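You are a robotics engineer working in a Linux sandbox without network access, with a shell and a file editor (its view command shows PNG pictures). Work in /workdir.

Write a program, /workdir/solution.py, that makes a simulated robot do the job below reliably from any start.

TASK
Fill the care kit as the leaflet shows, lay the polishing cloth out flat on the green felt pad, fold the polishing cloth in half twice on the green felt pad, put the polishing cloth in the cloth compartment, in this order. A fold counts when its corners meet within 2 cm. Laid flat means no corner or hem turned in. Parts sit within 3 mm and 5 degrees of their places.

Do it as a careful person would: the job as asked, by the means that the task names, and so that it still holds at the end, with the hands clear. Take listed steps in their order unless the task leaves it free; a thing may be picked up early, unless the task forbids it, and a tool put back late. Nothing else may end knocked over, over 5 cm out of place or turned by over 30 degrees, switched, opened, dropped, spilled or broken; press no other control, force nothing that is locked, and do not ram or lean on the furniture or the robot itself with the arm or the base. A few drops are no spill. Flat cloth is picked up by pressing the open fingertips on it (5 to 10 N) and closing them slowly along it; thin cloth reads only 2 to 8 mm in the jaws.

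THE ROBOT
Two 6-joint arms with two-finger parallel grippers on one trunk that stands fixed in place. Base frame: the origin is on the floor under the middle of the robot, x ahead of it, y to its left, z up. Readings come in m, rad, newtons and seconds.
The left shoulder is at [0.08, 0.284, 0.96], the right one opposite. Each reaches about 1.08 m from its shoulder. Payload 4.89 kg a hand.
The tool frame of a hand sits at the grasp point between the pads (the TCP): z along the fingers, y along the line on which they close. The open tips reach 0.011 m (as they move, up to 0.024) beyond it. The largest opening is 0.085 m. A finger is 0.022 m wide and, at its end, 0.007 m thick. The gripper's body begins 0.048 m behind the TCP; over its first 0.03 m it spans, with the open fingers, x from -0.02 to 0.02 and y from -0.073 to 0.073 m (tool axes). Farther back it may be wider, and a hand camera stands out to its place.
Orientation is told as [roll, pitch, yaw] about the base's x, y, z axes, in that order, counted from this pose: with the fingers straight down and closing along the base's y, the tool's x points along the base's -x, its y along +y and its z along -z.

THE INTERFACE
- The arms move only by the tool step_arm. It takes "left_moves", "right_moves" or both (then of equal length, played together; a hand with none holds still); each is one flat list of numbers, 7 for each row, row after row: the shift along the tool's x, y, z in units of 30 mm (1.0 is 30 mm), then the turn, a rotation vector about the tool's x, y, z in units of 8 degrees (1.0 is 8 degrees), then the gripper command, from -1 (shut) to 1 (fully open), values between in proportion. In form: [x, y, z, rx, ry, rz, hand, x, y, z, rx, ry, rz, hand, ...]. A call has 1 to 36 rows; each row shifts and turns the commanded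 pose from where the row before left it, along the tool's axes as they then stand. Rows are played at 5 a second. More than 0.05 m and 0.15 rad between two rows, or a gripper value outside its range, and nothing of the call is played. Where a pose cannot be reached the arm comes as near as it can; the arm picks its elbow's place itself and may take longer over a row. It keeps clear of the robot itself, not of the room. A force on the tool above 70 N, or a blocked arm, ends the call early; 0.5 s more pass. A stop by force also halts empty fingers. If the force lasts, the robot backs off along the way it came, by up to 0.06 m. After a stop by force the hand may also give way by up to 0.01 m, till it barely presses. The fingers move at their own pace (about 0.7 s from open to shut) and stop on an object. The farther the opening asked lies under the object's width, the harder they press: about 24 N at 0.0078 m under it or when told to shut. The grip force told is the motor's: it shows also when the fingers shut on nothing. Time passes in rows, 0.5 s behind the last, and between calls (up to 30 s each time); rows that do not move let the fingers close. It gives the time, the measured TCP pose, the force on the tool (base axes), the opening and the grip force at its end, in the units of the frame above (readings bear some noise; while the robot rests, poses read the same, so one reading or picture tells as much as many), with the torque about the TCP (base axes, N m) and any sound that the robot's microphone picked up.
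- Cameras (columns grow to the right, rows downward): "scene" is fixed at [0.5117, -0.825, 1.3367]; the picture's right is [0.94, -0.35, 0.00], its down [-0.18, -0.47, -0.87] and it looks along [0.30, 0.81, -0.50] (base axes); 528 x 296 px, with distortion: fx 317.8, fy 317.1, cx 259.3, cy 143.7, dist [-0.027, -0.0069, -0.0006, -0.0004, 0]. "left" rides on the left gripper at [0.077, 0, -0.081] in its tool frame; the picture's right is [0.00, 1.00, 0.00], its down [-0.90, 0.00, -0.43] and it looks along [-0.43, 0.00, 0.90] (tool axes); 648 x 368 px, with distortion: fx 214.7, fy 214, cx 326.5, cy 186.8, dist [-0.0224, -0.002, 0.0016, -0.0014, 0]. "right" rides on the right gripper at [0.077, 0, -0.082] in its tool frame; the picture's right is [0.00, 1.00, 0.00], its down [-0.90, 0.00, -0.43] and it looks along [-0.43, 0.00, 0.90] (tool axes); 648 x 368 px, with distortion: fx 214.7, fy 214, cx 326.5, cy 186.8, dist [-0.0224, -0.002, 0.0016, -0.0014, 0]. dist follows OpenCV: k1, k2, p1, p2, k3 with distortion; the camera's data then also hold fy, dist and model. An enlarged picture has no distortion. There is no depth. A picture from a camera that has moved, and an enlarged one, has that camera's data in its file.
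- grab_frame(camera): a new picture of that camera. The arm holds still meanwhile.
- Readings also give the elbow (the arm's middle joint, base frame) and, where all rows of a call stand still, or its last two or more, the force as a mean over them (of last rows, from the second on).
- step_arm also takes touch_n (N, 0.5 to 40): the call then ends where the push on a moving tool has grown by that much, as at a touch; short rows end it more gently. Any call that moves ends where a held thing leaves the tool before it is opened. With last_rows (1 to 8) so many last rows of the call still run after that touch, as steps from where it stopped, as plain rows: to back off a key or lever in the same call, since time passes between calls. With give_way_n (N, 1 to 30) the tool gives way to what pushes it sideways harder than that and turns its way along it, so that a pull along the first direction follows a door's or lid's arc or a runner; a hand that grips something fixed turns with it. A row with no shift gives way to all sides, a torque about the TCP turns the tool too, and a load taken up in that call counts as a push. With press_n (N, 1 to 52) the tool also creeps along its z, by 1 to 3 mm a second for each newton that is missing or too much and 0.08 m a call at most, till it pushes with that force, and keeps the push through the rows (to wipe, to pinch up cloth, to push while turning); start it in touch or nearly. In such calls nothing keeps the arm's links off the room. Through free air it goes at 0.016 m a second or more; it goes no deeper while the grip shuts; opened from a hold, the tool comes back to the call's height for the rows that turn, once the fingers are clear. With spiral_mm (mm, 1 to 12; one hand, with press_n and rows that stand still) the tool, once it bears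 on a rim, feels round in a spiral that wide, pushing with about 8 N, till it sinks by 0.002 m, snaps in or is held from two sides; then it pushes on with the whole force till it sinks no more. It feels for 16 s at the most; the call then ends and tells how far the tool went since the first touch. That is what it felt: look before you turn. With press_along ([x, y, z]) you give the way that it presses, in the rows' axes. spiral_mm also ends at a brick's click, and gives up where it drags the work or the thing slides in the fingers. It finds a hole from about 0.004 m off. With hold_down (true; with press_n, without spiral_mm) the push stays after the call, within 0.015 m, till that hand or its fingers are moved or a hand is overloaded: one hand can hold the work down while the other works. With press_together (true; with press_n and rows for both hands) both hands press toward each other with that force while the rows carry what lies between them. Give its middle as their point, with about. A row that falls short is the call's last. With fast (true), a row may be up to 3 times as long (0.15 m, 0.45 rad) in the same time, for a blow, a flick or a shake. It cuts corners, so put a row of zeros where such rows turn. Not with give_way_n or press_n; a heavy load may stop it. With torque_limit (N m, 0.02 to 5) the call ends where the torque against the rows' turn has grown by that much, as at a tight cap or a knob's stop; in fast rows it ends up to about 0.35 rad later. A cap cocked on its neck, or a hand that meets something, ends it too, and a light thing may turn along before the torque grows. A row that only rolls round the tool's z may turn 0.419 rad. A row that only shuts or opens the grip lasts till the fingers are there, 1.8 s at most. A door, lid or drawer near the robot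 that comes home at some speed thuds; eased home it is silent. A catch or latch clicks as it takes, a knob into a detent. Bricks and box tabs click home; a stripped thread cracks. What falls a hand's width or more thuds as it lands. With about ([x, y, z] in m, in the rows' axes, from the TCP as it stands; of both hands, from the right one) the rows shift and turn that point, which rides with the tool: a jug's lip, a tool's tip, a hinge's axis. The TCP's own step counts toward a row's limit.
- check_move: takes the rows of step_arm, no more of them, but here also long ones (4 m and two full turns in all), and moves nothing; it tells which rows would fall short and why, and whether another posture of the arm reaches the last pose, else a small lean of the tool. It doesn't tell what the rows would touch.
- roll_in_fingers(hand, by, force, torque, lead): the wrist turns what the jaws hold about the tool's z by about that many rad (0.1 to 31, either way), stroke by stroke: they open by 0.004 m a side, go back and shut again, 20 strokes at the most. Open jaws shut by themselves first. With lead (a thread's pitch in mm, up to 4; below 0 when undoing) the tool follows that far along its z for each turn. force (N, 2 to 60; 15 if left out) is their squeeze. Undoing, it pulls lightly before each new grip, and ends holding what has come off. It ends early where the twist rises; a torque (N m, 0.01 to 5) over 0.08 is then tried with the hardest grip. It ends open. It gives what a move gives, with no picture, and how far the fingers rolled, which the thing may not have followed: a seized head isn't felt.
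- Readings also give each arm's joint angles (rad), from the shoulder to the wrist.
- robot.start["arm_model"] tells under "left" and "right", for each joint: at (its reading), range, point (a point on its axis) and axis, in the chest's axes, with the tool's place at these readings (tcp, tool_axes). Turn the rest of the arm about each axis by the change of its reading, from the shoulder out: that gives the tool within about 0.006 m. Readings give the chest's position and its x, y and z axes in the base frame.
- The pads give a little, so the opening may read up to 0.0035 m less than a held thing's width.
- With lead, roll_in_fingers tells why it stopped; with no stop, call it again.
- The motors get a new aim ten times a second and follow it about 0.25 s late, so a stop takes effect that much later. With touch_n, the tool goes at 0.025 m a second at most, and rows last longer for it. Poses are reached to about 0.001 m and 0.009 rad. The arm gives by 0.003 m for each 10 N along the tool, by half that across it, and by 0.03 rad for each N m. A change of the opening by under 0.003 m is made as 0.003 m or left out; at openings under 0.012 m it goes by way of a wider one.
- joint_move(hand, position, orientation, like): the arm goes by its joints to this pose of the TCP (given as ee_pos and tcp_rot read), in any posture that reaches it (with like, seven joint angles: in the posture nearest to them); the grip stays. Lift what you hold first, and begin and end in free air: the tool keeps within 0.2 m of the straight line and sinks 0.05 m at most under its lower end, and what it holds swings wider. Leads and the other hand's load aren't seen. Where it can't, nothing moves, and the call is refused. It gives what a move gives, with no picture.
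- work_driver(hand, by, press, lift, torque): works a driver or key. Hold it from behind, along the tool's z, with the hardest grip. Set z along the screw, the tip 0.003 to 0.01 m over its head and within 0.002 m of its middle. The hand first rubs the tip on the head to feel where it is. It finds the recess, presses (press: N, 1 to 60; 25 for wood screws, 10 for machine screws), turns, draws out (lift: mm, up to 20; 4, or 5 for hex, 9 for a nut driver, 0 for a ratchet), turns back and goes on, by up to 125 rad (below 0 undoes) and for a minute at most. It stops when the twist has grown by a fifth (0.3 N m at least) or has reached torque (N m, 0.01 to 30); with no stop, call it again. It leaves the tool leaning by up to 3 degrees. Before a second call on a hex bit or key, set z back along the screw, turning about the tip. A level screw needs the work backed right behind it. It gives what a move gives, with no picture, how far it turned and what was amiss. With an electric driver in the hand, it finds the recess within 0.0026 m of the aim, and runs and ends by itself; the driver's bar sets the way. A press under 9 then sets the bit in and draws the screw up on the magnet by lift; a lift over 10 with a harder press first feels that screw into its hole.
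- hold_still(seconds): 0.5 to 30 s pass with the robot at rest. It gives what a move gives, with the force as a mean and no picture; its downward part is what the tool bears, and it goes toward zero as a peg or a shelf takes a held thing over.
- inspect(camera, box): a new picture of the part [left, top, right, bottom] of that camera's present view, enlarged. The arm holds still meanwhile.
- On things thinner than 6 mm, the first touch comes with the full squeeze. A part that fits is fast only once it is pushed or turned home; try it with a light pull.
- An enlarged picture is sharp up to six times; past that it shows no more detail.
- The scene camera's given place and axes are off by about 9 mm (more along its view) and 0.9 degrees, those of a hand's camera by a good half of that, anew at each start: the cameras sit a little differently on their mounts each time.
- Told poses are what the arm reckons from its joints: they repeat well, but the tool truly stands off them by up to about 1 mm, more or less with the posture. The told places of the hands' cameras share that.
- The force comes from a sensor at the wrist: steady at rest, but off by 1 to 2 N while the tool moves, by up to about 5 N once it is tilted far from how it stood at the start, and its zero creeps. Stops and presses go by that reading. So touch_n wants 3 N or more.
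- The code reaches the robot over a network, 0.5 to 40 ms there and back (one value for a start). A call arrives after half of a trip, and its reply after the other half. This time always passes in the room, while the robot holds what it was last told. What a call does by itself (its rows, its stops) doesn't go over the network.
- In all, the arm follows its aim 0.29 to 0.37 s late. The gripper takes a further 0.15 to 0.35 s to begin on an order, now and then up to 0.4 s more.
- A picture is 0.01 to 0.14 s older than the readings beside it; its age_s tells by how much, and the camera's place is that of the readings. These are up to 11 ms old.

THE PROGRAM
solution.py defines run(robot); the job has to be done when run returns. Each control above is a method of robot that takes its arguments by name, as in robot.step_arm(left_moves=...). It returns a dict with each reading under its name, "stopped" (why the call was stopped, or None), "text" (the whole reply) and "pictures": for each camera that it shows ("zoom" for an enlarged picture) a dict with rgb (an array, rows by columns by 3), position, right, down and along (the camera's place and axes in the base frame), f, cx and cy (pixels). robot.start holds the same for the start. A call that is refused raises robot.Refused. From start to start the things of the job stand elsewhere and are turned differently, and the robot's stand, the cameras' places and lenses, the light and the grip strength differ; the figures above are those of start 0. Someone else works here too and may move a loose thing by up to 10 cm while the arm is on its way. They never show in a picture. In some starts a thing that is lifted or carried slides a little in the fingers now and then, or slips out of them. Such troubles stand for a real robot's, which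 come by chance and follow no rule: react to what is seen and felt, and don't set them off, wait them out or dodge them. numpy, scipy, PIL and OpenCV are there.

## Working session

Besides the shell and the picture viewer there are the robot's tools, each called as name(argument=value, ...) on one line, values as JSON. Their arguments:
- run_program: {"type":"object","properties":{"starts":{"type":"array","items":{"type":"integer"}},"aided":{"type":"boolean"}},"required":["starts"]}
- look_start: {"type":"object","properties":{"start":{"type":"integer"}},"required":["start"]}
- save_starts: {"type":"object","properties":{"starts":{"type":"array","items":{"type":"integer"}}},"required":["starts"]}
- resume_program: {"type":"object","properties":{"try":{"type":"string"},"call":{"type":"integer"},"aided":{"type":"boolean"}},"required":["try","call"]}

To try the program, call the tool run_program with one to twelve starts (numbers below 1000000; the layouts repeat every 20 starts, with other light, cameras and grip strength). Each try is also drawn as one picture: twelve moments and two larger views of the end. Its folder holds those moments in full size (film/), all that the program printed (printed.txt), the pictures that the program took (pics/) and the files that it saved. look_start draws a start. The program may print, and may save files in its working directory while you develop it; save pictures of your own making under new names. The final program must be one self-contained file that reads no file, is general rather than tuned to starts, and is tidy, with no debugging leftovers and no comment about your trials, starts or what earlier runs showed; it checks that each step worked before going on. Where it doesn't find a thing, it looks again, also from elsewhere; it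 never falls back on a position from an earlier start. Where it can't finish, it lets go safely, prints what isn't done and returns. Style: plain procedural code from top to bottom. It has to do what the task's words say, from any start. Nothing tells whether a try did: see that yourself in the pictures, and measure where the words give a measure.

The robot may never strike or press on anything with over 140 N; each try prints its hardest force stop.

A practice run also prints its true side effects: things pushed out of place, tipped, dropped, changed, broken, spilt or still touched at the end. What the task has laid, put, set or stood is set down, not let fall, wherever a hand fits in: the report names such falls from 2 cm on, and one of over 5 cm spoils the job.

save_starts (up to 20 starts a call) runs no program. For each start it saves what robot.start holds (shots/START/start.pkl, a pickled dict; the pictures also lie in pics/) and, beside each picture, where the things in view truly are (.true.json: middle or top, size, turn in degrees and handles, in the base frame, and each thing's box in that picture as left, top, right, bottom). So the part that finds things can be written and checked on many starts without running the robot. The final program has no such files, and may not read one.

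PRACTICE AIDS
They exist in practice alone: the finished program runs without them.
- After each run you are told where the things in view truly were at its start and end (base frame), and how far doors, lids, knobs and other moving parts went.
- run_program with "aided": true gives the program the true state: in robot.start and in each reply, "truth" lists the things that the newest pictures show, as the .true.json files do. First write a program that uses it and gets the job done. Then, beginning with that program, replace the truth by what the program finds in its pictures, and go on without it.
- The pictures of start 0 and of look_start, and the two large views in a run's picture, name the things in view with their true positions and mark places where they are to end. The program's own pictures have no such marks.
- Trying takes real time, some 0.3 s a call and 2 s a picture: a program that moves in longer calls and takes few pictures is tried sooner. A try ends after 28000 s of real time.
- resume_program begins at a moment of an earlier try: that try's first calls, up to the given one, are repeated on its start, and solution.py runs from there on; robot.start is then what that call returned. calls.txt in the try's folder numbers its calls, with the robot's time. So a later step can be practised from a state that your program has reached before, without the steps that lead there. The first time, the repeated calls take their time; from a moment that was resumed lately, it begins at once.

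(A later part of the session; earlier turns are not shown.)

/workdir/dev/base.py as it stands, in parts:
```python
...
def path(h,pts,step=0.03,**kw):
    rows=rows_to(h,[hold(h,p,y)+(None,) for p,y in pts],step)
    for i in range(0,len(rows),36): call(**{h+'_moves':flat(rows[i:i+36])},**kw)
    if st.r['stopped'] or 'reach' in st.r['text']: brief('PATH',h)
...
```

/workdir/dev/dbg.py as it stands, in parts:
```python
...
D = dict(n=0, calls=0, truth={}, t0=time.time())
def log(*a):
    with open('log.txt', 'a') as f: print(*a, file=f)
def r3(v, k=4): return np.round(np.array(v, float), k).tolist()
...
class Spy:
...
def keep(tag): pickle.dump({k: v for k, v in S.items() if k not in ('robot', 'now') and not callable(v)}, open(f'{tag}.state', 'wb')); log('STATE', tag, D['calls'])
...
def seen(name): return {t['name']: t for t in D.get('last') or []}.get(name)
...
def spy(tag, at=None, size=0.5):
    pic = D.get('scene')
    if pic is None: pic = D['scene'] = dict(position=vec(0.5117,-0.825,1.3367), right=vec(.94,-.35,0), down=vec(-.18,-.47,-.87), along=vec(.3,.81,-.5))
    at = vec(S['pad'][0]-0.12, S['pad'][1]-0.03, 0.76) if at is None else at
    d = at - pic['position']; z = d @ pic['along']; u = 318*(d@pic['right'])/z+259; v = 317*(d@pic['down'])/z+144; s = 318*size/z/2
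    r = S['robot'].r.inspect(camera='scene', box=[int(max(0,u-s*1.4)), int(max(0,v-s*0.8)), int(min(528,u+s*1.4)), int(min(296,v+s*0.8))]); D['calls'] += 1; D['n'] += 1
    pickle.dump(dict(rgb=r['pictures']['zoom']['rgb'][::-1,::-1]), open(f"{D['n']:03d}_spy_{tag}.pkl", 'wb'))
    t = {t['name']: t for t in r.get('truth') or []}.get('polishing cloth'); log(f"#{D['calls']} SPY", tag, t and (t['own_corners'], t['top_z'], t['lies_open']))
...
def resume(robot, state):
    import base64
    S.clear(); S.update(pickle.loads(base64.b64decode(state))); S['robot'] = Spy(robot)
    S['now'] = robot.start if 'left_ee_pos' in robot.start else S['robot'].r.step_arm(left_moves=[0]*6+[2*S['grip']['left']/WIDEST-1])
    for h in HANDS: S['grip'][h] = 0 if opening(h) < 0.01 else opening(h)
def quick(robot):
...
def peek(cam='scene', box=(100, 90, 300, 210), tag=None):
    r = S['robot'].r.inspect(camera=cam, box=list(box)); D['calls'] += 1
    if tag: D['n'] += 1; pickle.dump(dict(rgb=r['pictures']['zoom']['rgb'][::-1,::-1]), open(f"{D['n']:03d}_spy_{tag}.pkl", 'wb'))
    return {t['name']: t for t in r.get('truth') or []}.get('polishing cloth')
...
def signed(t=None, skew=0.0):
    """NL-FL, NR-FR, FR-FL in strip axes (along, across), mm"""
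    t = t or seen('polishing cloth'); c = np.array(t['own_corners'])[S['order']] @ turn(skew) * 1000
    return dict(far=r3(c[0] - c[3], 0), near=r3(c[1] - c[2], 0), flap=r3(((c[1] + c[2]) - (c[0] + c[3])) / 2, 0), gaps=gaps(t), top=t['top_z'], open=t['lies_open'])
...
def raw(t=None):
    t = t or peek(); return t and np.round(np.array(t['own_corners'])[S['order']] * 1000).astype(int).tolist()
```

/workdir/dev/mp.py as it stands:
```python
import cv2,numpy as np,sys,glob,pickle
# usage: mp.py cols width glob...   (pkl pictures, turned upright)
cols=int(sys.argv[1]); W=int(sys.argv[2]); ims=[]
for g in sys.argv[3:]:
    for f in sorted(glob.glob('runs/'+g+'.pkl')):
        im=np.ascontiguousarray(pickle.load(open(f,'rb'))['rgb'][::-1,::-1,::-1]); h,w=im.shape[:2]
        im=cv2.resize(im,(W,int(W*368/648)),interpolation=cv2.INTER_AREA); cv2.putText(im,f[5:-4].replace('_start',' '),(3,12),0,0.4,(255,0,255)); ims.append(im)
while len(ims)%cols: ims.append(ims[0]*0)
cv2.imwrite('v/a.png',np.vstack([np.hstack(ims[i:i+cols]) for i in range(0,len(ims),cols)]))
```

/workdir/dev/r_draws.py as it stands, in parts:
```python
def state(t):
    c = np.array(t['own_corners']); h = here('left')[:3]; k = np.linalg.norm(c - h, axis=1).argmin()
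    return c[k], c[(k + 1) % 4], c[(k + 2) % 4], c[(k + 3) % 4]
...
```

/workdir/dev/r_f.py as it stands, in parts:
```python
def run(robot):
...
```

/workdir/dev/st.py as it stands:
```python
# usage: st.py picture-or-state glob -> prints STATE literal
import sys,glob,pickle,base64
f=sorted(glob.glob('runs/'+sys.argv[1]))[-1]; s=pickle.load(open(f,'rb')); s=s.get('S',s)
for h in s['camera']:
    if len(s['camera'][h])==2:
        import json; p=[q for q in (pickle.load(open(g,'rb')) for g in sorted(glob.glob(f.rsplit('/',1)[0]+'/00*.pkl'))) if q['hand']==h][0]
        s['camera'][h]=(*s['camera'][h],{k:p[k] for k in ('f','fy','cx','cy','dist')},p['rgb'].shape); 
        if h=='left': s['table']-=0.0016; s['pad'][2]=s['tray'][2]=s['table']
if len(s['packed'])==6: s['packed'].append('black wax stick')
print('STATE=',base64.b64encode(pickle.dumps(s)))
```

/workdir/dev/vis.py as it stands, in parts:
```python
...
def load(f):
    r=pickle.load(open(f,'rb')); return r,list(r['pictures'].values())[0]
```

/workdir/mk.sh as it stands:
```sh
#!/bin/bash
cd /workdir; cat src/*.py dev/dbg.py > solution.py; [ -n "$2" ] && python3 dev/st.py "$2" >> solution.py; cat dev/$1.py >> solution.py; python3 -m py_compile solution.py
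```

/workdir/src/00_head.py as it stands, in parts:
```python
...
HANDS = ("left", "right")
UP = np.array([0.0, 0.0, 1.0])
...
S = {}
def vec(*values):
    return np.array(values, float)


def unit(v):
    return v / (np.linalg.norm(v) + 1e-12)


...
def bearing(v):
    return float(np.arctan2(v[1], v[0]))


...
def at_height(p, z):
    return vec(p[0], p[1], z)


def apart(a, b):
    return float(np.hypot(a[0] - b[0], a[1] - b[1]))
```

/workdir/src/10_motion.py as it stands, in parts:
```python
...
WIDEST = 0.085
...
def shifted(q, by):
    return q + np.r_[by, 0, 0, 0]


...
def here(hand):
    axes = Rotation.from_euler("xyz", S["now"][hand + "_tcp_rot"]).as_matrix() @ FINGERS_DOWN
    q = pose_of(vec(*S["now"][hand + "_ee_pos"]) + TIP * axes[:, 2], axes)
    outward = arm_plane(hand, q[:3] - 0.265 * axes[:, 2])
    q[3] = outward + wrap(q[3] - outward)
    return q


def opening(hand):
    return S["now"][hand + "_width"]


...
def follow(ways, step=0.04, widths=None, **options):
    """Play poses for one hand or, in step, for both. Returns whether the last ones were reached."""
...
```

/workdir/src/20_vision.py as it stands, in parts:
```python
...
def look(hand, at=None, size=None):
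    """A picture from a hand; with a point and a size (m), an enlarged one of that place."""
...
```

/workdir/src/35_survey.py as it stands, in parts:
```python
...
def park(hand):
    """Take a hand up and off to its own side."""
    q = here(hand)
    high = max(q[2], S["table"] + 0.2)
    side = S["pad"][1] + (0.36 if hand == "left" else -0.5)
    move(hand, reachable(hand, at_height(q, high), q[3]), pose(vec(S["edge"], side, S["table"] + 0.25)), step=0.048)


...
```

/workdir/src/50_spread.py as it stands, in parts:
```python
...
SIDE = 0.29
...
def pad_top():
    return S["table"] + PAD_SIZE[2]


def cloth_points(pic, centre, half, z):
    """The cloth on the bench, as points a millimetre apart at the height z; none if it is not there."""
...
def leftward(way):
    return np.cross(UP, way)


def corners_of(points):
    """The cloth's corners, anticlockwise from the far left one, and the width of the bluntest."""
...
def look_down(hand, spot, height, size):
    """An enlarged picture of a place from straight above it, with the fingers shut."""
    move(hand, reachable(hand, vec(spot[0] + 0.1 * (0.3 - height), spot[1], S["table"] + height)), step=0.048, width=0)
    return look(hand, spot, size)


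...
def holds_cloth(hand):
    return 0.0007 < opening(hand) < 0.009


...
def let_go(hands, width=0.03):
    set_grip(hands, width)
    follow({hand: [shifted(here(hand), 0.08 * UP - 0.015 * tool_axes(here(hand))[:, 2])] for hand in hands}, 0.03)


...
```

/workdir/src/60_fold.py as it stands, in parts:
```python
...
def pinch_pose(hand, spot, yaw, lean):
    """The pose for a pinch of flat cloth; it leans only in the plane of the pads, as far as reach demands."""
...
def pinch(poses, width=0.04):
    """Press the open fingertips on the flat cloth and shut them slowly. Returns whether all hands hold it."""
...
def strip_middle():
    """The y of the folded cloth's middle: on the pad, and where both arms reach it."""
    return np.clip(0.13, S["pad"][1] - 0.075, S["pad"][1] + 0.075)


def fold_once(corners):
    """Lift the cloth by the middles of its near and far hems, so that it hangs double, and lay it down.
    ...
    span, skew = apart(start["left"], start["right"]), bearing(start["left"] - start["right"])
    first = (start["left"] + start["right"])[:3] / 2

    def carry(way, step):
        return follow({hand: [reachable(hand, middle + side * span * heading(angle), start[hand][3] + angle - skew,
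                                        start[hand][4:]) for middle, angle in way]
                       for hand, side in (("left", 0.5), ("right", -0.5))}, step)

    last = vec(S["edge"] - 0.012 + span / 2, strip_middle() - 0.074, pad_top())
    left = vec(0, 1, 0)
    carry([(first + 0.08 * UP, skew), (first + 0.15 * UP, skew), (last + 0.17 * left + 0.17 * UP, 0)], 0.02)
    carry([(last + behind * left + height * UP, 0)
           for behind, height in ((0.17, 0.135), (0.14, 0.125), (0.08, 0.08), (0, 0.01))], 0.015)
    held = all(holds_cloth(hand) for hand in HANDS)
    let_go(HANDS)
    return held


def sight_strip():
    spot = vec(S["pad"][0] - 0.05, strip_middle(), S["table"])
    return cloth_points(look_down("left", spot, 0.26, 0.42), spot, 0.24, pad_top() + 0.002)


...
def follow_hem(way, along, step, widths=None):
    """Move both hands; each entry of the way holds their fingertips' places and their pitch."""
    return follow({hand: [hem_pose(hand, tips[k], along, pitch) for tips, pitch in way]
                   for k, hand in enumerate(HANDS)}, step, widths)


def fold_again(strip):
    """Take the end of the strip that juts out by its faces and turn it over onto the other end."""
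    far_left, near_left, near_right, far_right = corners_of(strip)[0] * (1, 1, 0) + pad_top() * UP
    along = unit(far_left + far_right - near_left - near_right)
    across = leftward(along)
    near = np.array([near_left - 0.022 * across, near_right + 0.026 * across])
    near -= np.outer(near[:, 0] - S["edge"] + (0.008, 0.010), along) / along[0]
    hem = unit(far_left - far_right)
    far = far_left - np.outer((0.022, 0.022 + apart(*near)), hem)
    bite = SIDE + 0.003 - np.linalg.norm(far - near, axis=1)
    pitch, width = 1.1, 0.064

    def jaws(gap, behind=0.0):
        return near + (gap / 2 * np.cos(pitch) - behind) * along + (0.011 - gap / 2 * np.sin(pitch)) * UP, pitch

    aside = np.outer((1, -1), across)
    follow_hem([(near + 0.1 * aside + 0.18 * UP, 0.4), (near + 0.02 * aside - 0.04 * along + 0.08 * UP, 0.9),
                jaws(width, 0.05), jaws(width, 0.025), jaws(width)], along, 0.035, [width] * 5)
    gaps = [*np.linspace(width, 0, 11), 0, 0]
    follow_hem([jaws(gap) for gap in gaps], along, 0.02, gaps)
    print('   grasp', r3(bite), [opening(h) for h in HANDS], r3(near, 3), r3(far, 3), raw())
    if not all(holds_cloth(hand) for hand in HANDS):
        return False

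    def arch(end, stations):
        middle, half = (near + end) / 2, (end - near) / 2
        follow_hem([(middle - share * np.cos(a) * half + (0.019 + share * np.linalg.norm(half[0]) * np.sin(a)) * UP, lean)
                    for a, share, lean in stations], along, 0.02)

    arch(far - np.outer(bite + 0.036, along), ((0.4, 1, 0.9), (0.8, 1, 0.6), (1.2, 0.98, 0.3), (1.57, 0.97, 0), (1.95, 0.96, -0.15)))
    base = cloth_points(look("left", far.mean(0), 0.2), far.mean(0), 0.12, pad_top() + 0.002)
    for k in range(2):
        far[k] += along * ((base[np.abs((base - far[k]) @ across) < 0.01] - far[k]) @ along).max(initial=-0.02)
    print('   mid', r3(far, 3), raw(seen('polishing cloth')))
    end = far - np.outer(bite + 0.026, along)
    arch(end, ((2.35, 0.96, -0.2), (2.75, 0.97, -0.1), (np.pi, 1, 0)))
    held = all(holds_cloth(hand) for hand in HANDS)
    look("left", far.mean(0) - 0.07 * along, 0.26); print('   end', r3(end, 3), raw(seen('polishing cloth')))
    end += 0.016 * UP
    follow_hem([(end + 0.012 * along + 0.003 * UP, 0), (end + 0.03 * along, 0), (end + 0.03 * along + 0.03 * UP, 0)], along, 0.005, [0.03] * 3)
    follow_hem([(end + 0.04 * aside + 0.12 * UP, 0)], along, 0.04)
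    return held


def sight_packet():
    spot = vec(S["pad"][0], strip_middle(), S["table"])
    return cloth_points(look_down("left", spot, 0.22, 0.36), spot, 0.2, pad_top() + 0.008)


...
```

View /workdir/v/a.png

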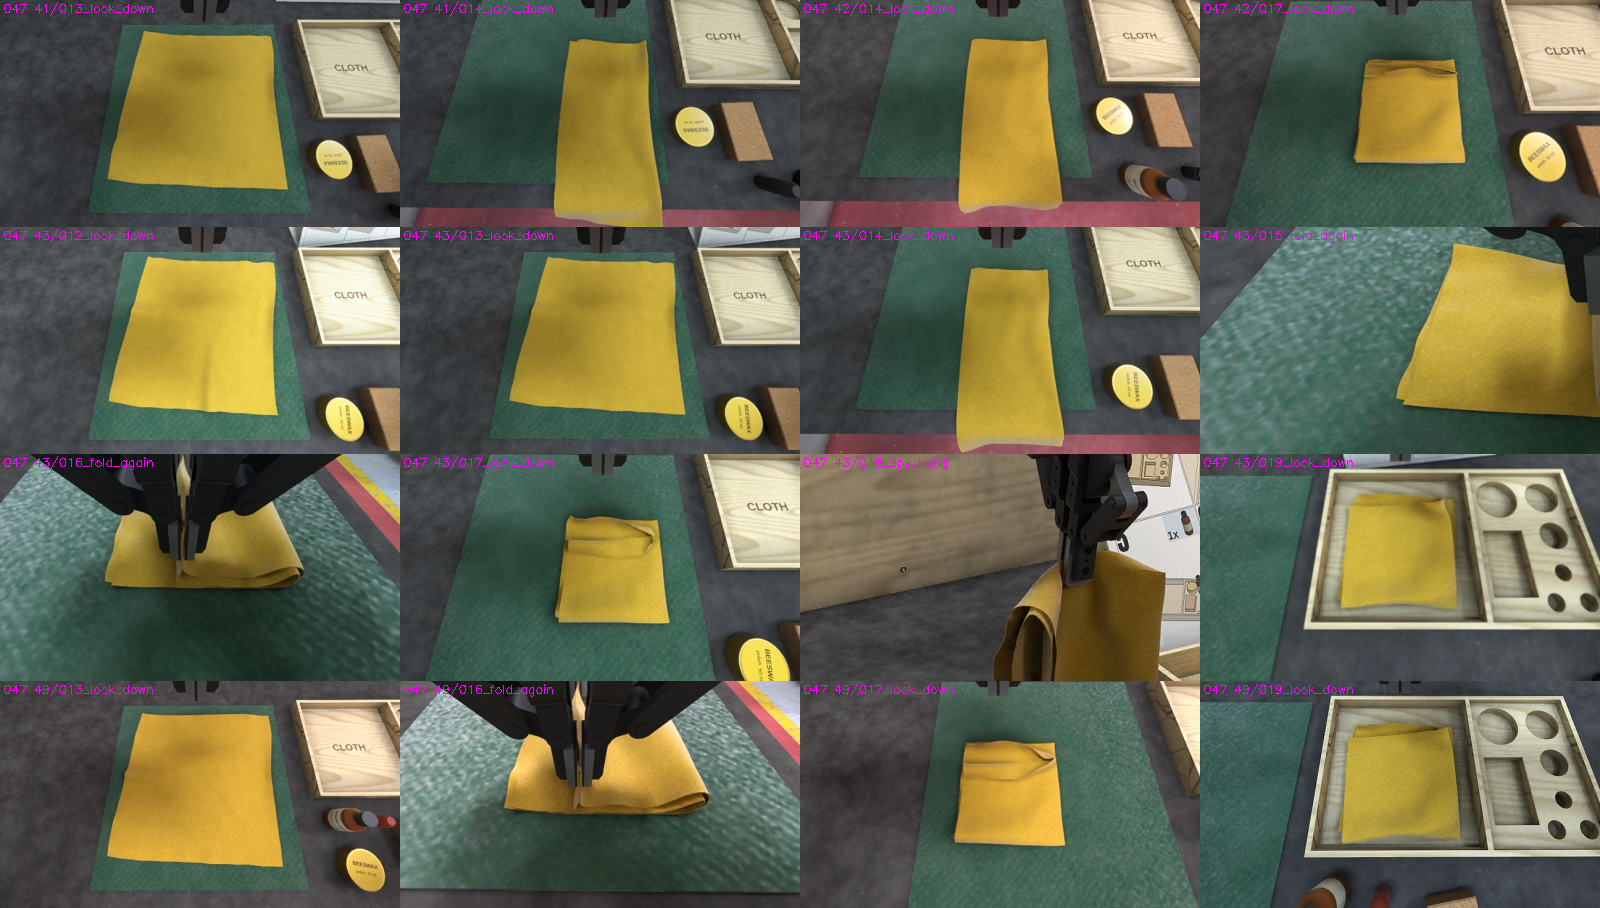

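```bash
cd /workdir && cat dev/e20.py | head -50; cat runs/028*/printed.txt | cut -c1-260 | head -50; cat dev/e19.py | head -30
```

```text
def run(robot):
    resume(robot); t0=time.time(); P=V(0.795,0.065,0.743)
    R=ori(0,0,-0.06); X=u(-0.06)
    m=V(0.672,0.078,0.743)+0.014*X
    pinch6('left',m,R,w=0.045); a=tip('left')
    go('right',[0.62,-0.25,0.93],ori(0,-0.6,1.2))
    for k,(dx,z) in enumerate([(0.01,0.05),(0.03,0.10)]):
        tpath('left',[(a+dx*X+V(0,0,z),R)],step=0.02); shot(f's{k}','scene',at=a+[0.05,0,0.03],size=0.35); shot(f'c{k}','right',at=a+[0.05,0,0.03],size=0.4)
    tpath('left',[(a+0.01*X+V(0,0,0.04),R)],step=0.02); let_go(['left'],w=0.03); shot('s2','scene',at=a+[0.05,0,0.03],size=0.35)
    top('t0',P)
    m=m+0.06*X
    pinch6('left',m,R,w=0.07,rows=8); a=tip('left')
    tpath('left',[(a+V(0,0,0.08),R),(a+V(0,0.06,0.17),R)],step=0.02); shot('s3','scene',at=a+[0,0,0.05],size=0.4)
    tpath('left',[(a+V(0,0.06+y,z),R) for y,z in [(0,0.135),(-0.03,0.125),(-0.09,0.08),(-0.17,0.008)]],step=0.015); shot('s4','scene',at=a,size=0.4)
    let_go(['left'])
    top('t1',P); print(time.time()-t0)
pinch      t=87.1 p=[0.6867, 0.0772, 0.7683] rot=[0.003, -0.007, -0.063] F=[-0.3, -0.5, 10.1] w=0.002 ff=12.5  []
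    s0 [[0.805, 0.217, 0.744], [0.807, 0.196, 0.746], [0.794, -0.06, 0.745], [0.79, -0.069, 0.745]] 0.807 0.44
    c0 [[0.805, 0.217, 0.744], [0.807, 0.196, 0.746], [0.794, -0.06, 0.745], [0.79, -0.069, 0.745]] 0.807 0.44
    s1 [[0.779, 0.195, 0.744], [0.787, 0.167, 0.746], [0.787, -0.016, 0.745], [0.778, -0.041, 0.745]] 0.862 0.31
    c1 [[0.779, 0.195, 0.744], [0.787, 0.167, 0.746], [0.787, -0.016, 0.745], [0.778, -0.041, 0.745]] 0.862 0.31
    s2 [[0.779, 0.195, 0.744], [0.786, 0.167, 0.746], [0.788, -0.016, 0.745], [0.778, -0.041, 0.745]] 0.806 0.34
    t0 [[0.779, 0.195, 0.744], [0.786, 0.167, 0.746], [0.788, -0.016, 0.745], [0.778, -0.041, 0.745]] 0.806 0.34
pinch      t=111.6 p=[0.7483, 0.0724, 0.7684] rot=[0.0, -0.009, -0.065] F=[0.9, -1.3, 20.1] w=0.0036 ff=12.4  []
    s3 [[0.796, 0.118, 0.799], [0.776, 0.142, 0.838], [0.756, 0.073, 0.896], [0.776, 0.098, 0.806]] 0.968 0.09
    s4 [[0.804, 0.058, 0.744], [0.78, 0.025, 0.759], [0.77, -0.073, 0.744], [0.772, 0.018, 0.744]] 0.819 0.19
    t1 [[0.801, 0.062, 0.744], [0.782, 0.028, 0.758], [0.77, -0.073, 0.744], [0.772, 0.018, 0.744]] 0.788 0.25
138.76214981079102
def run(robot):
    resume(robot); t0=time.time(); P=V(0.795,0.065,0.743)
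    R=ori(0,0,0)
    for k,(y,w,f) in enumerate([(0.16,0.045,10),(0.07,0.045,18),(-0.02,0.065,10)]):
        m=V(0.785,y,0.743)
        pinch7('left',m,R,w=w,press=f); a=tip('left')
        tpath('left',[(a+V(0,0,0.04),R)],step=0.02); brief('up','left'); shot(f's{k}','scene',at=a+[0,0,0.02],size=0.3); shot(f'c{k}','left',[226,110,426,310])
        tpath('left',[(a+V(0,0,0.004),R)],step=0.02); let_go(['left'],w=w)
    top('t1',P); print(time.time()-t0)
```

```bash
cd /workdir && cp src/60_fold.py dev/fold_flip_v1.py && python3 - <<'E'
s=open('src/60_fold.py').read()
s=s.replace('''last = vec(S["edge"] - 0.012 + span / 2, strip_middle() - 0.074, pad_top())''','''last = vec(S["pad"][0] - 0.02, S["pad"][1] + 0.073, pad_top())''')
s=s.replace('''spot = vec(S["pad"][0] - 0.05, strip_middle(), S["table"])''','''spot = vec(S["pad"][0] - 0.02, S["pad"][1] + 0.13, S["table"])''')
open('src/60_fold.py','w').write(s)
open('dev/r_f.py','w').write('''def run(robot):
    resume(robot, STATE)
    c = corners_of(cloth_points(look_down("left", S["pad"][:3], 0.3, 0.5), S["pad"][:3], 0.26, pad_top() + 0.001))[0]
    print('fold1', fold_once(c)); park('right')
    s = sight_strip(); keep('strip'); print(signed(), raw(seen('polishing cloth')))
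    fl, nl, nr, fr = corners_of(s)[0]
    along = unit(fl + fr - nl - nr); across = leftward(along)
    poses = {'left': pinch_pose('left', at_height((fl + nl) / 2 - 0.014 * across, S['table']), bearing(-across), 0.05),
             'right': pinch_pose('right', at_height((fr + nr) / 2 + 0.02 * across, pad_top()), bearing(across), 0.4)}
    print(pinch(poses, 0.036), [opening(h) for h in HANDS], signed(peek()))
    start = {h: here(h) for h in HANDS}
    def carry(way, step): return follow({h: [shifted(start[h], w) for w in way] for h in HANDS}, step)
    carry([0.04 * UP], 0.02); print([opening(h) for h in HANDS], signed(peek())); look('left', here('left')[:3], 0.2)
    carry([0.1 * UP, 0.17 * UP + 0.04 * along - 0.06 * across], 0.02); print([opening(h) for h in HANDS], signed(peek())); look('left', here('left')[:3] - 0.07 * UP, 0.3); spy('hang', here('left')[:3] - 0.05 * UP, 0.3)
    carry([(x - 0.09) * along + z * UP - 0.06 * across for x, z in ((0.17, 0.135), (0.14, 0.125), (0.08, 0.08), (0, 0.012))], 0.015); print(signed(peek()))
    let_go(HANDS); park('right')
    look_down('left', vec(S['pad'][0], S['pad'][1] + 0.06, 0.74), 0.22, 0.36); print(signed())
    print(S['now']['t'], round(time.time() - D['t0']))
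''')
E
./mk.sh r_f 040_start3/flat.state
```

```text
(no output)
```

resume_program(try="040_start3", call=43, aided=true)

```text
start 3: the program ran to its end; ended at 155 s after 33 calls; force stops 0; side effects: none; picture: runs/048_start3/film.png
truly, at the start (base frame, m): cork block middle [0.653, -0.134, 0.755], turned -90.0 degrees; wax tin middle [0.653, -0.056, 0.756], turned 169.0 degrees; wax brush middle [0.694, -0.377, 0.77], turned 8.0 degrees; oil bottle middle [0.668, -0.221, 0.786], turned -110.0 degrees; yellow wax stick middle [0.636, -0.363, 0.771], turned -131.0 degrees; red wax stick middle [0.735, -0.537, 0.771], turned -172.0 degrees; black wax stick middle [0.673, -0.459, 0.771], turned -133.0 degrees; polishing cloth middle [0.787, 0.511, 0.757], its own corners [[0.694, 0.546, 0.741], [0.695, 0.467, 0.749], [0.872, 0.515, 0.741], [0.86, 0.607, 0.743]], 28% lying open; green felt pad top [0.795, 0.165, 0.743], turned -90.0 degrees; cloth compartment top [0.862, -0.15, 0.746], turned -90.0 degrees; care kit tray middle [0.862, -0.22, 0.757], turned -90.0 degrees
truly, at the end (base frame, m): cork block middle [0.653, -0.134, 0.755], turned -90.0 degrees; wax tin middle [0.653, -0.056, 0.756], turned 169.0 degrees; wax brush middle [0.694, -0.377, 0.77], turned 8.0 degrees; oil bottle middle [0.668, -0.221, 0.786], turned -110.0 degrees; yellow wax stick middle [0.636, -0.363, 0.771], turned -131.0 degrees; red wax stick middle [0.735, -0.537, 0.771], turned -172.0 degrees; black wax stick middle [0.673, -0.459, 0.771], turned -133.0 degrees; polishing cloth middle [0.815, 0.21, 0.778], its own corners [[0.831, 0.288, 0.744], [0.849, 0.229, 0.743], [0.77, 0.271, 0.746], [0.801, 0.278, 0.744]], 16% lying open; green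 felt pad top [0.795, 0.165, 0.743], turned -90.0 degrees; cloth compartment top [0.862, -0.15, 0.746], turned -90.0 degrees; care kit tray middle [0.862, -0.22, 0.757], turned -90.0 degrees
   pinch left top 129 bottom 128 w 0.0022
   pinch right top 133 bottom 132 w 0.0022
fold1 True
{'far': [-3.0, 10.0, 0.0], 'near': [-5.0, -2.0, 1.0], 'flap': [-295.0, 5.0, 0.0], 'gaps': [5, 10, 291, 294, 296, 299], 'top': 0.758, 'open': 0.49} [[915, 368, 741], [619, 367, 742], [624, 369, 741], [918, 358, 741]]
True [0.0022, 0.0022] {'far': [-15.0, 14.0, 0.0], 'near': [10.0, 4.0, 0.0], 'flap': [-276.0, 3.0, 0.0], 'gaps': [11, 21, 264, 274, 279, 289], 'top': 0.765, 'open': 0.47}
[0.0022, 0.0022] {'far': [-27.0, 22.0, 0.0], 'near': [13.0, 6.0, 0.0], 'flap': [-264.0, -2.0, 0.0], 'gaps': [14, 35, 244, 257, 271, 284], 'top': 0.799, 'open': 0.46}
[0.0022, 0.0022] {'far': [-42.0, 82.0, 38.0], 'near': [0.0, 37.0, 50.0], 'flap': [-46.0, 30.0, 6.0], 'gaps': [29, 54, 62, 85, 100, 123], 'top': 0.93, 'open': 0.12}
{'far': [-18.0, 79.0, 28.0], 'near': [34.0, 27.0, 34.0], 'flap': [-42.0, 27.0, 2.0], 'gaps': [17, 55, 63, 86, 86, 93], 'top': 0.922, 'open': 0.12}
{'far': [-18.0, 59.0, 1.0], 'near': [31.0, 7.0, -2.0], 'flap': [-54.0, 16.0, 2.0], 'gaps': [32, 32, 62, 63, 69, 90], 'top': 0.87, 'open': 0.16}
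155.1 276
```

```bash
cd /workdir && ls runs/048_start3/*.pkl; python3 dev/mp.py 3 520 '048_start3/00[2-9]*'; grep -n "pinch" runs/048_start3/log.txt | cut -c1-200 | tail -6
```

```text
runs/048_start3/001_look_down.pkl
runs/048_start3/002_look_down.pkl
runs/048_start3/003_.pkl
runs/048_start3/004_.pkl
runs/048_start3/005_spy_hang.pkl
runs/048_start3/006_look_down.pkl
25:#15 t=132.5 pinch l q=[0.7651, 0.3531, 0.7494, -1.5621, -0.0026, -0.045] F=[-0.1, -0.2, -0.4] w=0.036  
26:#15 t=132.5 pinch r q=[0.774, 0.2533, 0.7579, 1.578, -0.0029, 0.403] F=[0.7, 0.7, -0.5] w=0.036  
27:#16 t=134.0 pinch l q=[0.7666, 0.353, 0.743, -1.56, 0.0006, -0.059] F=[-0.4, -0.2, 1.0] w=0.036 stopped in row 5 (left hand): the force on the tool changed by as much as was asked; the c 
28:#17 t=135.7 pinch r q=[0.7715, 0.2537, 0.748, 1.5866, -0.0045, 0.402] F=[0.3, 0.0, 0.6] w=0.036 stopped in row 6 (right hand): the force on the tool changed by as much as was asked; the  
29:#18 t=140.3 pinch l q=[0.7669, 0.3533, 0.7433, -1.564, 0.0004, -0.061] F=[-1.5, 1.6, 5.6] w=0.0022  
30:#18 t=140.3 pinch r q=[0.7713, 0.2533, 0.7489, 1.5876, -0.0049, 0.402] F=[-0.3, 0.2, 6.4] w=0.0022  
```

View /workdir/v/a.png

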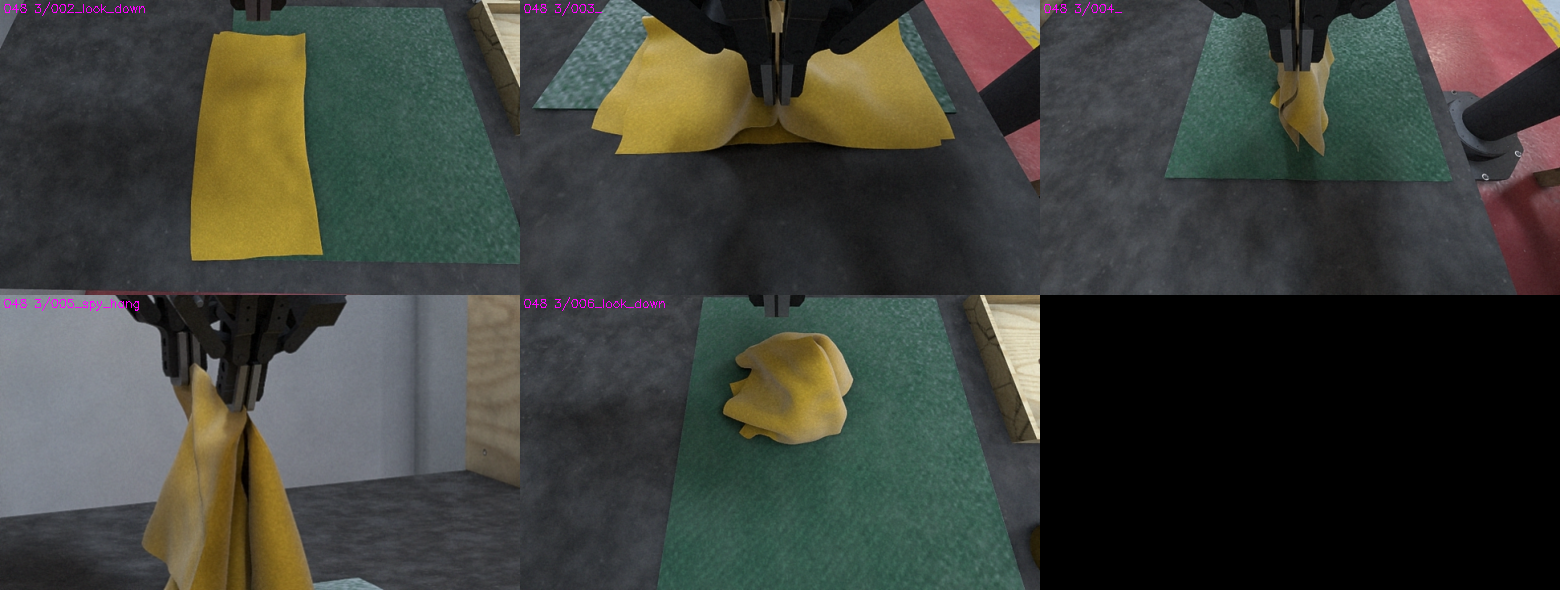

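```bash
cd /workdir
cat dev/st.py; grep -h "STATE" runs/047*/log.txt | tr '\n' ' '; cat > dev/st.py <<'E'
import sys,glob,pickle,base64,re,os
out={}
for g in sys.argv[1].split():
    for f in glob.glob('runs/'+g):
        tag=os.path.basename(f)[:-6]; log=open(os.path.dirname(f)+'/log.txt').read()
        head=log[:log.index('STATE '+tag)]
        t=float(re.findall(r' t=([\d.]+) ',head)[-1]); s=pickle.load(open(f,'rb'))
        out[(t,round(float(s['pad'][0]),2),round(float(s['pad'][1]),2))]=base64.b64encode(pickle.dumps(s)).decode()
print('STATE =',out)
E
python3 - <<'E'
s=open('dev/dbg.py').read()
s=s.replace('''    S.clear(); S.update(pickle.loads(base64.b64decode(state))); S['robot'] = Spy(robot)
    S['now'] = robot.start if 'left_ee_pos' in robot.start else S['robot'].r.step_arm(left_moves=[0]*6+[2*S['grip']['left']/WIDEST-1])
''','''    now = robot.start if 'left_ee_pos' in robot.start else robot.step_arm(left_moves=[0]*6+[-1])
    key = min(state, key=lambda k: abs(k[0] + 1 - now['t'])); log('resume', key, now['t'])
    S.clear(); S.update(pickle.loads(base64.b64decode(state[key]))); S['robot'] = Spy(robot); S['now'] = now
''')
open('dev/dbg.py','w').write(s)
E
python3 dev/st.py '040_start3/flat.state 047*/flat.state' | sed 's/: .[A-Za-z0-9+\/=]*.//g'; tail -3 runs/040_start3/calls.txt; sed -n 42,44p runs/040_start3/calls.txt; head -3 runs/048_start3/log.txt | cut -c1-150
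```

```text
# usage: st.py picture-or-state glob -> prints STATE literal
import sys,glob,pickle,base64
f=sorted(glob.glob('runs/'+sys.argv[1]))[-1]; s=pickle.load(open(f,'rb')); s=s.get('S',s)
for h in s['camera']:
    if len(s['camera'][h])==2:
        import json; p=[q for q in (pickle.load(open(g,'rb')) for g in sorted(glob.glob(f.rsplit('/',1)[0]+'/00*.pkl'))) if q['hand']==h][0]
        s['camera'][h]=(*s['camera'][h],{k:p[k] for k in ('f','fy','cx','cy','dist')},p['rgb'].shape); 
        if h=='left': s['table']-=0.0016; s['pad'][2]=s['tray'][2]=s['table']
if len(s['packed'])==6: s['packed'].append('black wax stick')
print('STATE=',base64.b64encode(pickle.dumps(s)))
STATE survey 17 STATE flat 47 STATE strip 59 STATE packet 65 STATE survey 17 STATE flat 48 STATE strip 60 STATE packet 72 STATE survey 17 STATE flat 47 STATE strip 59 STATE packet 71 STATE survey 17 STATE flat 47 STATE strip 59 STATE packet 71 STATE = {(97.4, 0.79, 0.17), (101.4, 0.79, 0.16), (104.2, 0.84, 0.17), (107.1, 0.84, 0.21), (98.9, 0.8, 0.07)}
62 148.2 s step_arm
63 150.9 s step_arm
64 150.9 s inspect
42 97.4 s step_arm
43 97.4 s inspect
44 102.2 s step_arm
#1 t=99.1 look_down l q=[0.7947, 0.1643, 1.0386, 0.0, 0.002, 0.0] F=[-0.1, -0.1, 0.3] w=0.0  
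#2 PIC 001_look_down left
   cloth ([[0.94, 0.297, 0.744], [0.928, 0.015, 0.756], [0.652, 0.027, 0.744], [0.65, 0.32, 0.744]], 0.756, 0.93) [277, 283, 291, 293, 395, 413]
```

```bash
cd /workdir && python3 - <<'E'
s=open('src/60_fold.py').read()
s=s.replace('''last = vec(S["pad"][0] - 0.02, S["pad"][1] + 0.073, pad_top())''','''last = vec(S["pad"][0] - 0.025, strip_middle() - 0.074, pad_top())''')
s=s.replace('''spot = vec(S["pad"][0] - 0.02, S["pad"][1] + 0.13, S["table"])''','''spot = vec(S["pad"][0] - 0.05, strip_middle(), S["table"])''')
s=s.replace('''(0.08, 0.08), (0, 0.01))], 0.015)
''','''(0.08, 0.08), (0, 0.01))], 0.015)
    print('   laid', short(peek()))
    carry([(vec(S["edge"] - 0.006 + span / 2, last[1], pad_top() + 0.01), 0)], 0.012)
    print('   slid', short(peek()))
    carry([(vec(S["edge"] + 0.005 + span / 2, last[1], pad_top() + 0.01), 0)], 0.012)
''')
old=s[s.index("    near -= np.outer(near[:, 0]"):s.index("    print('   grasp'")]
new='''    near -= np.outer(near[:, 0] - S["edge"] + 0.009, along) / along[0]
    hem = unit(far_left - far_right)
    far = far_left - np.outer((0.022, 0.022 + apart(*near)), hem)
    bite = SIDE - np.linalg.norm(far - near, axis=1)
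    pitch = 1.1

    def jaws(gap, ahead, height):
        """Both hands, by the place of their lower fingertips."""
        return near + (ahead + gap / 2 * np.cos(pitch)) * along + (height + gap / 2 * np.sin(pitch)) * UP, pitch

    aside = np.outer((1, -1), across)
    follow_hem([(near + 0.1 * aside + 0.18 * UP, 0.4), (near + 0.02 * aside - 0.04 * along + 0.08 * UP, 0.9),
                jaws(0.056, -0.045, -0.03), jaws(0.056, -0.02, -0.03), jaws(0.056, 0.005, -0.03)], along, 0.035, [0.056] * 5)
    look("left", near[0], 0.1)
    closing = [(0.056, 0.005, -0.024), (0.05, 0.005, -0.018), (0.044, 0.004, -0.012), (0.038, 0.002, -0.006), (0.032, 0, -0.001),
               (0.024, 0, 0.001), (0.016, -0.001, 0.002), (0.008, -0.002, 0.003), (0, 0, 0.006), (0, 0, 0.006), (0, 0, 0.006)]
    follow_hem([jaws(*stage) for stage in closing], along, 0.02, [stage[0] for stage in closing])
    look("left", near[0], 0.1)
'''
s=s.replace(old,new)
s=s.replace('''r3(near, 3), r3(far, 3), raw())''','''r3(near[0], 3), r3(far[0], 3), raw())''').replace("r3(far, 3), raw(seen","r3(far[:, 0], 3), raw(seen").replace("r3(end, 3)","r3(end[:, 0], 3)")
s=s.replace('''    if not all(holds_cloth(hand) for hand in HANDS):
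        return False

    def arch''','''    if min(opening(hand) for hand in HANDS) < 0.0007:
        return False

    def arch''')
open('src/60_fold.py','w').write(s)
open('dev/dbg.py','a').write('''def short(t=None):
    d = signed(t); return [[int(v) for v in d[k]] for k in ('far', 'near', 'flap')] + ['max', max(d['gaps']) if max(d['gaps']) < 200 else d['gaps'][1]]
''')
open('dev/r_f.py','w').write('''def run(robot):
    resume(robot, STATE)
    c = corners_of(cloth_points(look_down("left", S["pad"][:3], 0.3, 0.5), S["pad"][:3], 0.26, pad_top() + 0.001))[0]
    print('fold1', fold_once(c)); park('right')
    s = sight_strip(); keep('strip'); print(short(), raw(seen('polishing cloth')))
    print('fold2', fold_again(s)); park('right')
    p = sight_packet(); keep('packet'); print(short(), raw(seen('polishing cloth')))
    print(S['now']['t'], round(time.time() - D['t0']))
''')
E
./mk.sh r_f '040_start3/flat.state 047*/flat.state'
```

```text
(no output)
```

resume_program(try="040_start3", call=43, aided=true)

```text
start 3: the program ran to its end; ended at 159 s after 32 calls; force stops 0; side effects: none; picture: runs/049_start3/film.png
truly, at the start (base frame, m): cork block middle [0.653, -0.134, 0.755], turned -90.0 degrees; wax tin middle [0.653, -0.056, 0.756], turned 169.0 degrees; wax brush middle [0.694, -0.377, 0.77], turned 8.0 degrees; oil bottle middle [0.668, -0.221, 0.786], turned -110.0 degrees; yellow wax stick middle [0.636, -0.363, 0.771], turned -131.0 degrees; red wax stick middle [0.735, -0.537, 0.771], turned -172.0 degrees; black wax stick middle [0.673, -0.459, 0.771], turned -133.0 degrees; polishing cloth middle [0.787, 0.511, 0.757], its own corners [[0.694, 0.546, 0.741], [0.695, 0.467, 0.749], [0.872, 0.515, 0.741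], [0.86, 0.607, 0.743]], 28% lying open; green felt pad top [0.795, 0.165, 0.743], turned -90.0 degrees; cloth compartment top [0.862, -0.15, 0.746], turned -90.0 degrees; care kit tray middle [0.862, -0.22, 0.757], turned -90.0 degrees
truly, at the end (base frame, m): cork block middle [0.653, -0.134, 0.755], turned -90.0 degrees; wax tin middle [0.653, -0.056, 0.756], turned 169.0 degrees; wax brush middle [0.694, -0.377, 0.77], turned 8.0 degrees; oil bottle middle [0.668, -0.221, 0.786], turned -110.0 degrees; yellow wax stick middle [0.636, -0.363, 0.771], turned -131.0 degrees; red wax stick middle [0.735, -0.537, 0.771], turned -172.0 degrees; black wax stick middle [0.673, -0.459, 0.771], turned -133.0 degrees; polishing cloth middle [0.786, 0.108, 0.746], its own corners [[0.858, 0.177, 0.744], [0.865, 0.167, 0.744], [0.848, 0.172, 0.75], [0.86, 0.171, 0.745]], 26% lying open; green felt pad top [0.795, 0.165, 0.743], turned -90.0 degrees; cloth compartment top [0.862, -0.15, 0.746], turned -90.0 degrees; care kit tray middle [0.862, -0.22, 0.757], turned -90.0 degrees
   pinch left top 129 bottom 128 w 0.0022
   pinch right top 133 bottom 132 w 0.0022
   laid [[-5, 11, 0], [-6, -1, 1], [-294, 4, 0], 'max', 12]
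   slid [[-5, 11, 0], [-9, 0, 4], [-292, 14, -12], 'max', 12]
fold1 True
[[-5, 11, 0], [-11, 0, 5], [-291, 12, -14], 'max', 12] [[862, 175, 744], [568, 181, 733], [579, 181, 728], [867, 164, 744]]
   grasp [0.0137, 0.0129] [0.0022, 0.0022] [0.584, 0.163, 0.742] [0.86, 0.153, 0.742] [[861, 175, 744], [568, 181, 756], [576, 181, 752], [867, 164, 744]]
   mid [0.864, 0.857] [[858, 177, 744], [740, 174, 878], [738, 174, 872], [864, 167, 744]]
   end [0.824, 0.818] [[858, 177, 744], [826, 171, 778], [825, 172, 770], [864, 167, 744]]
fold2 True
[[-7, 10, 0], [12, -1, -5], [-8, 0, 4], 'max', 19] [[858, 177, 744], [860, 171, 745], [848, 172, 750], [865, 167, 744]]
159.3 265
```

resume_program(try="047_start42", call=48, aided=true)

```text
start 42: the program ran to its end; ended at 163 s after 32 calls; force stops 0; side effects: none; picture: runs/050_start42/film.png
truly, at the start (base frame, m): cork block middle [0.752, -0.131, 0.755], turned -90.0 degrees; wax tin middle [0.757, -0.05, 0.756], turned -58.0 degrees; wax brush middle [0.75, -0.31, 0.77], turned 153.0 degrees; oil bottle middle [0.671, -0.068, 0.786], turned -131.0 degrees; yellow wax stick middle [0.691, -0.425, 0.771], turned 44.0 degrees; red wax stick middle [0.731, -0.386, 0.771], turned -48.0 degrees; black wax stick middle [0.677, -0.156, 0.771], turned 173.0 degrees; polishing cloth middle [0.911, 0.526, 0.759], its own corners [[0.82, 0.546, 0.746], [0.835, 0.468, 0.756], [0.999, 0.542, 0.741], [0.944, 0.636, 0.741]], 26% lying open; green felt pad top [0.845, 0.165, 0.743], turned -90.0 degrees; cloth compartment top [0.912, -0.15, 0.746], turned -90.0 degrees
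truly, at the end (base frame, m): cork block middle [0.752, -0.131, 0.755], turned -90.0 degrees; wax tin middle [0.757, -0.05, 0.756], turned -58.0 degrees; wax brush middle [0.75, -0.31, 0.77], turned 153.0 degrees; oil bottle middle [0.671, -0.068, 0.786], turned -131.0 degrees; yellow wax stick middle [0.691, -0.425, 0.771], turned 44.0 degrees; red wax stick middle [0.731, -0.386, 0.771], turned -48.0 degrees; black wax stick middle [0.677, -0.156, 0.771], turned 173.0 degrees; polishing cloth middle [0.84, 0.113, 0.745], its own corners [[0.91, 0.182, 0.744], [0.913, 0.179, 0.744], [0.907, 0.18, 0.747], [0.909, 0.179, 0.746]], 25% lying open; green felt pad top [0.845, 0.165, 0.743], turned -90.0 degrees; cloth compartment top [0.912, -0.15, 0.746], turned -90.0 degrees; care kit tray middle [0.912, -0.22, 0.757], turned -90.0 degrees
   pinch left top 133 bottom 125 w 0.0048
   pinch right top 133 bottom 132 w 0.0048
   laid [[0, 2, 0], [-1, -5, 1], [-294, 2, 0], 'max', 5]
   slid [[-1, 2, 0], [-4, -2, 5], [-294, 6, -12], 'max', 7]
fold1 True
[[-2, 2, 0], [-7, -2, 8], [-292, 3, -13], 'max', 11] [[913, 180, 744], [619, 181, 735], [626, 183, 727], [915, 178, 744]]
   grasp [0.0135, 0.0114] [0.0019, 0.0019] [0.634, 0.164, 0.742] [0.911, 0.16, 0.742] [[913, 180, 744], [621, 181, 755], [623, 182, 753], [915, 178, 744]]
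   mid [0.913, 0.913] [[911, 181, 744], [790, 179, 877], [789, 180, 877], [913, 179, 744]]
   end [0.873, 0.875] [[908, 184, 745], [874, 177, 776], [874, 178, 775], [913, 179, 744]]
fold2 True
[[-3, 3, 0], [2, -1, -1], [-4, -1, 2], 'max', 7] [[910, 182, 744], [909, 179, 746], [907, 180, 747], [913, 179, 744]]
163.0 610
```

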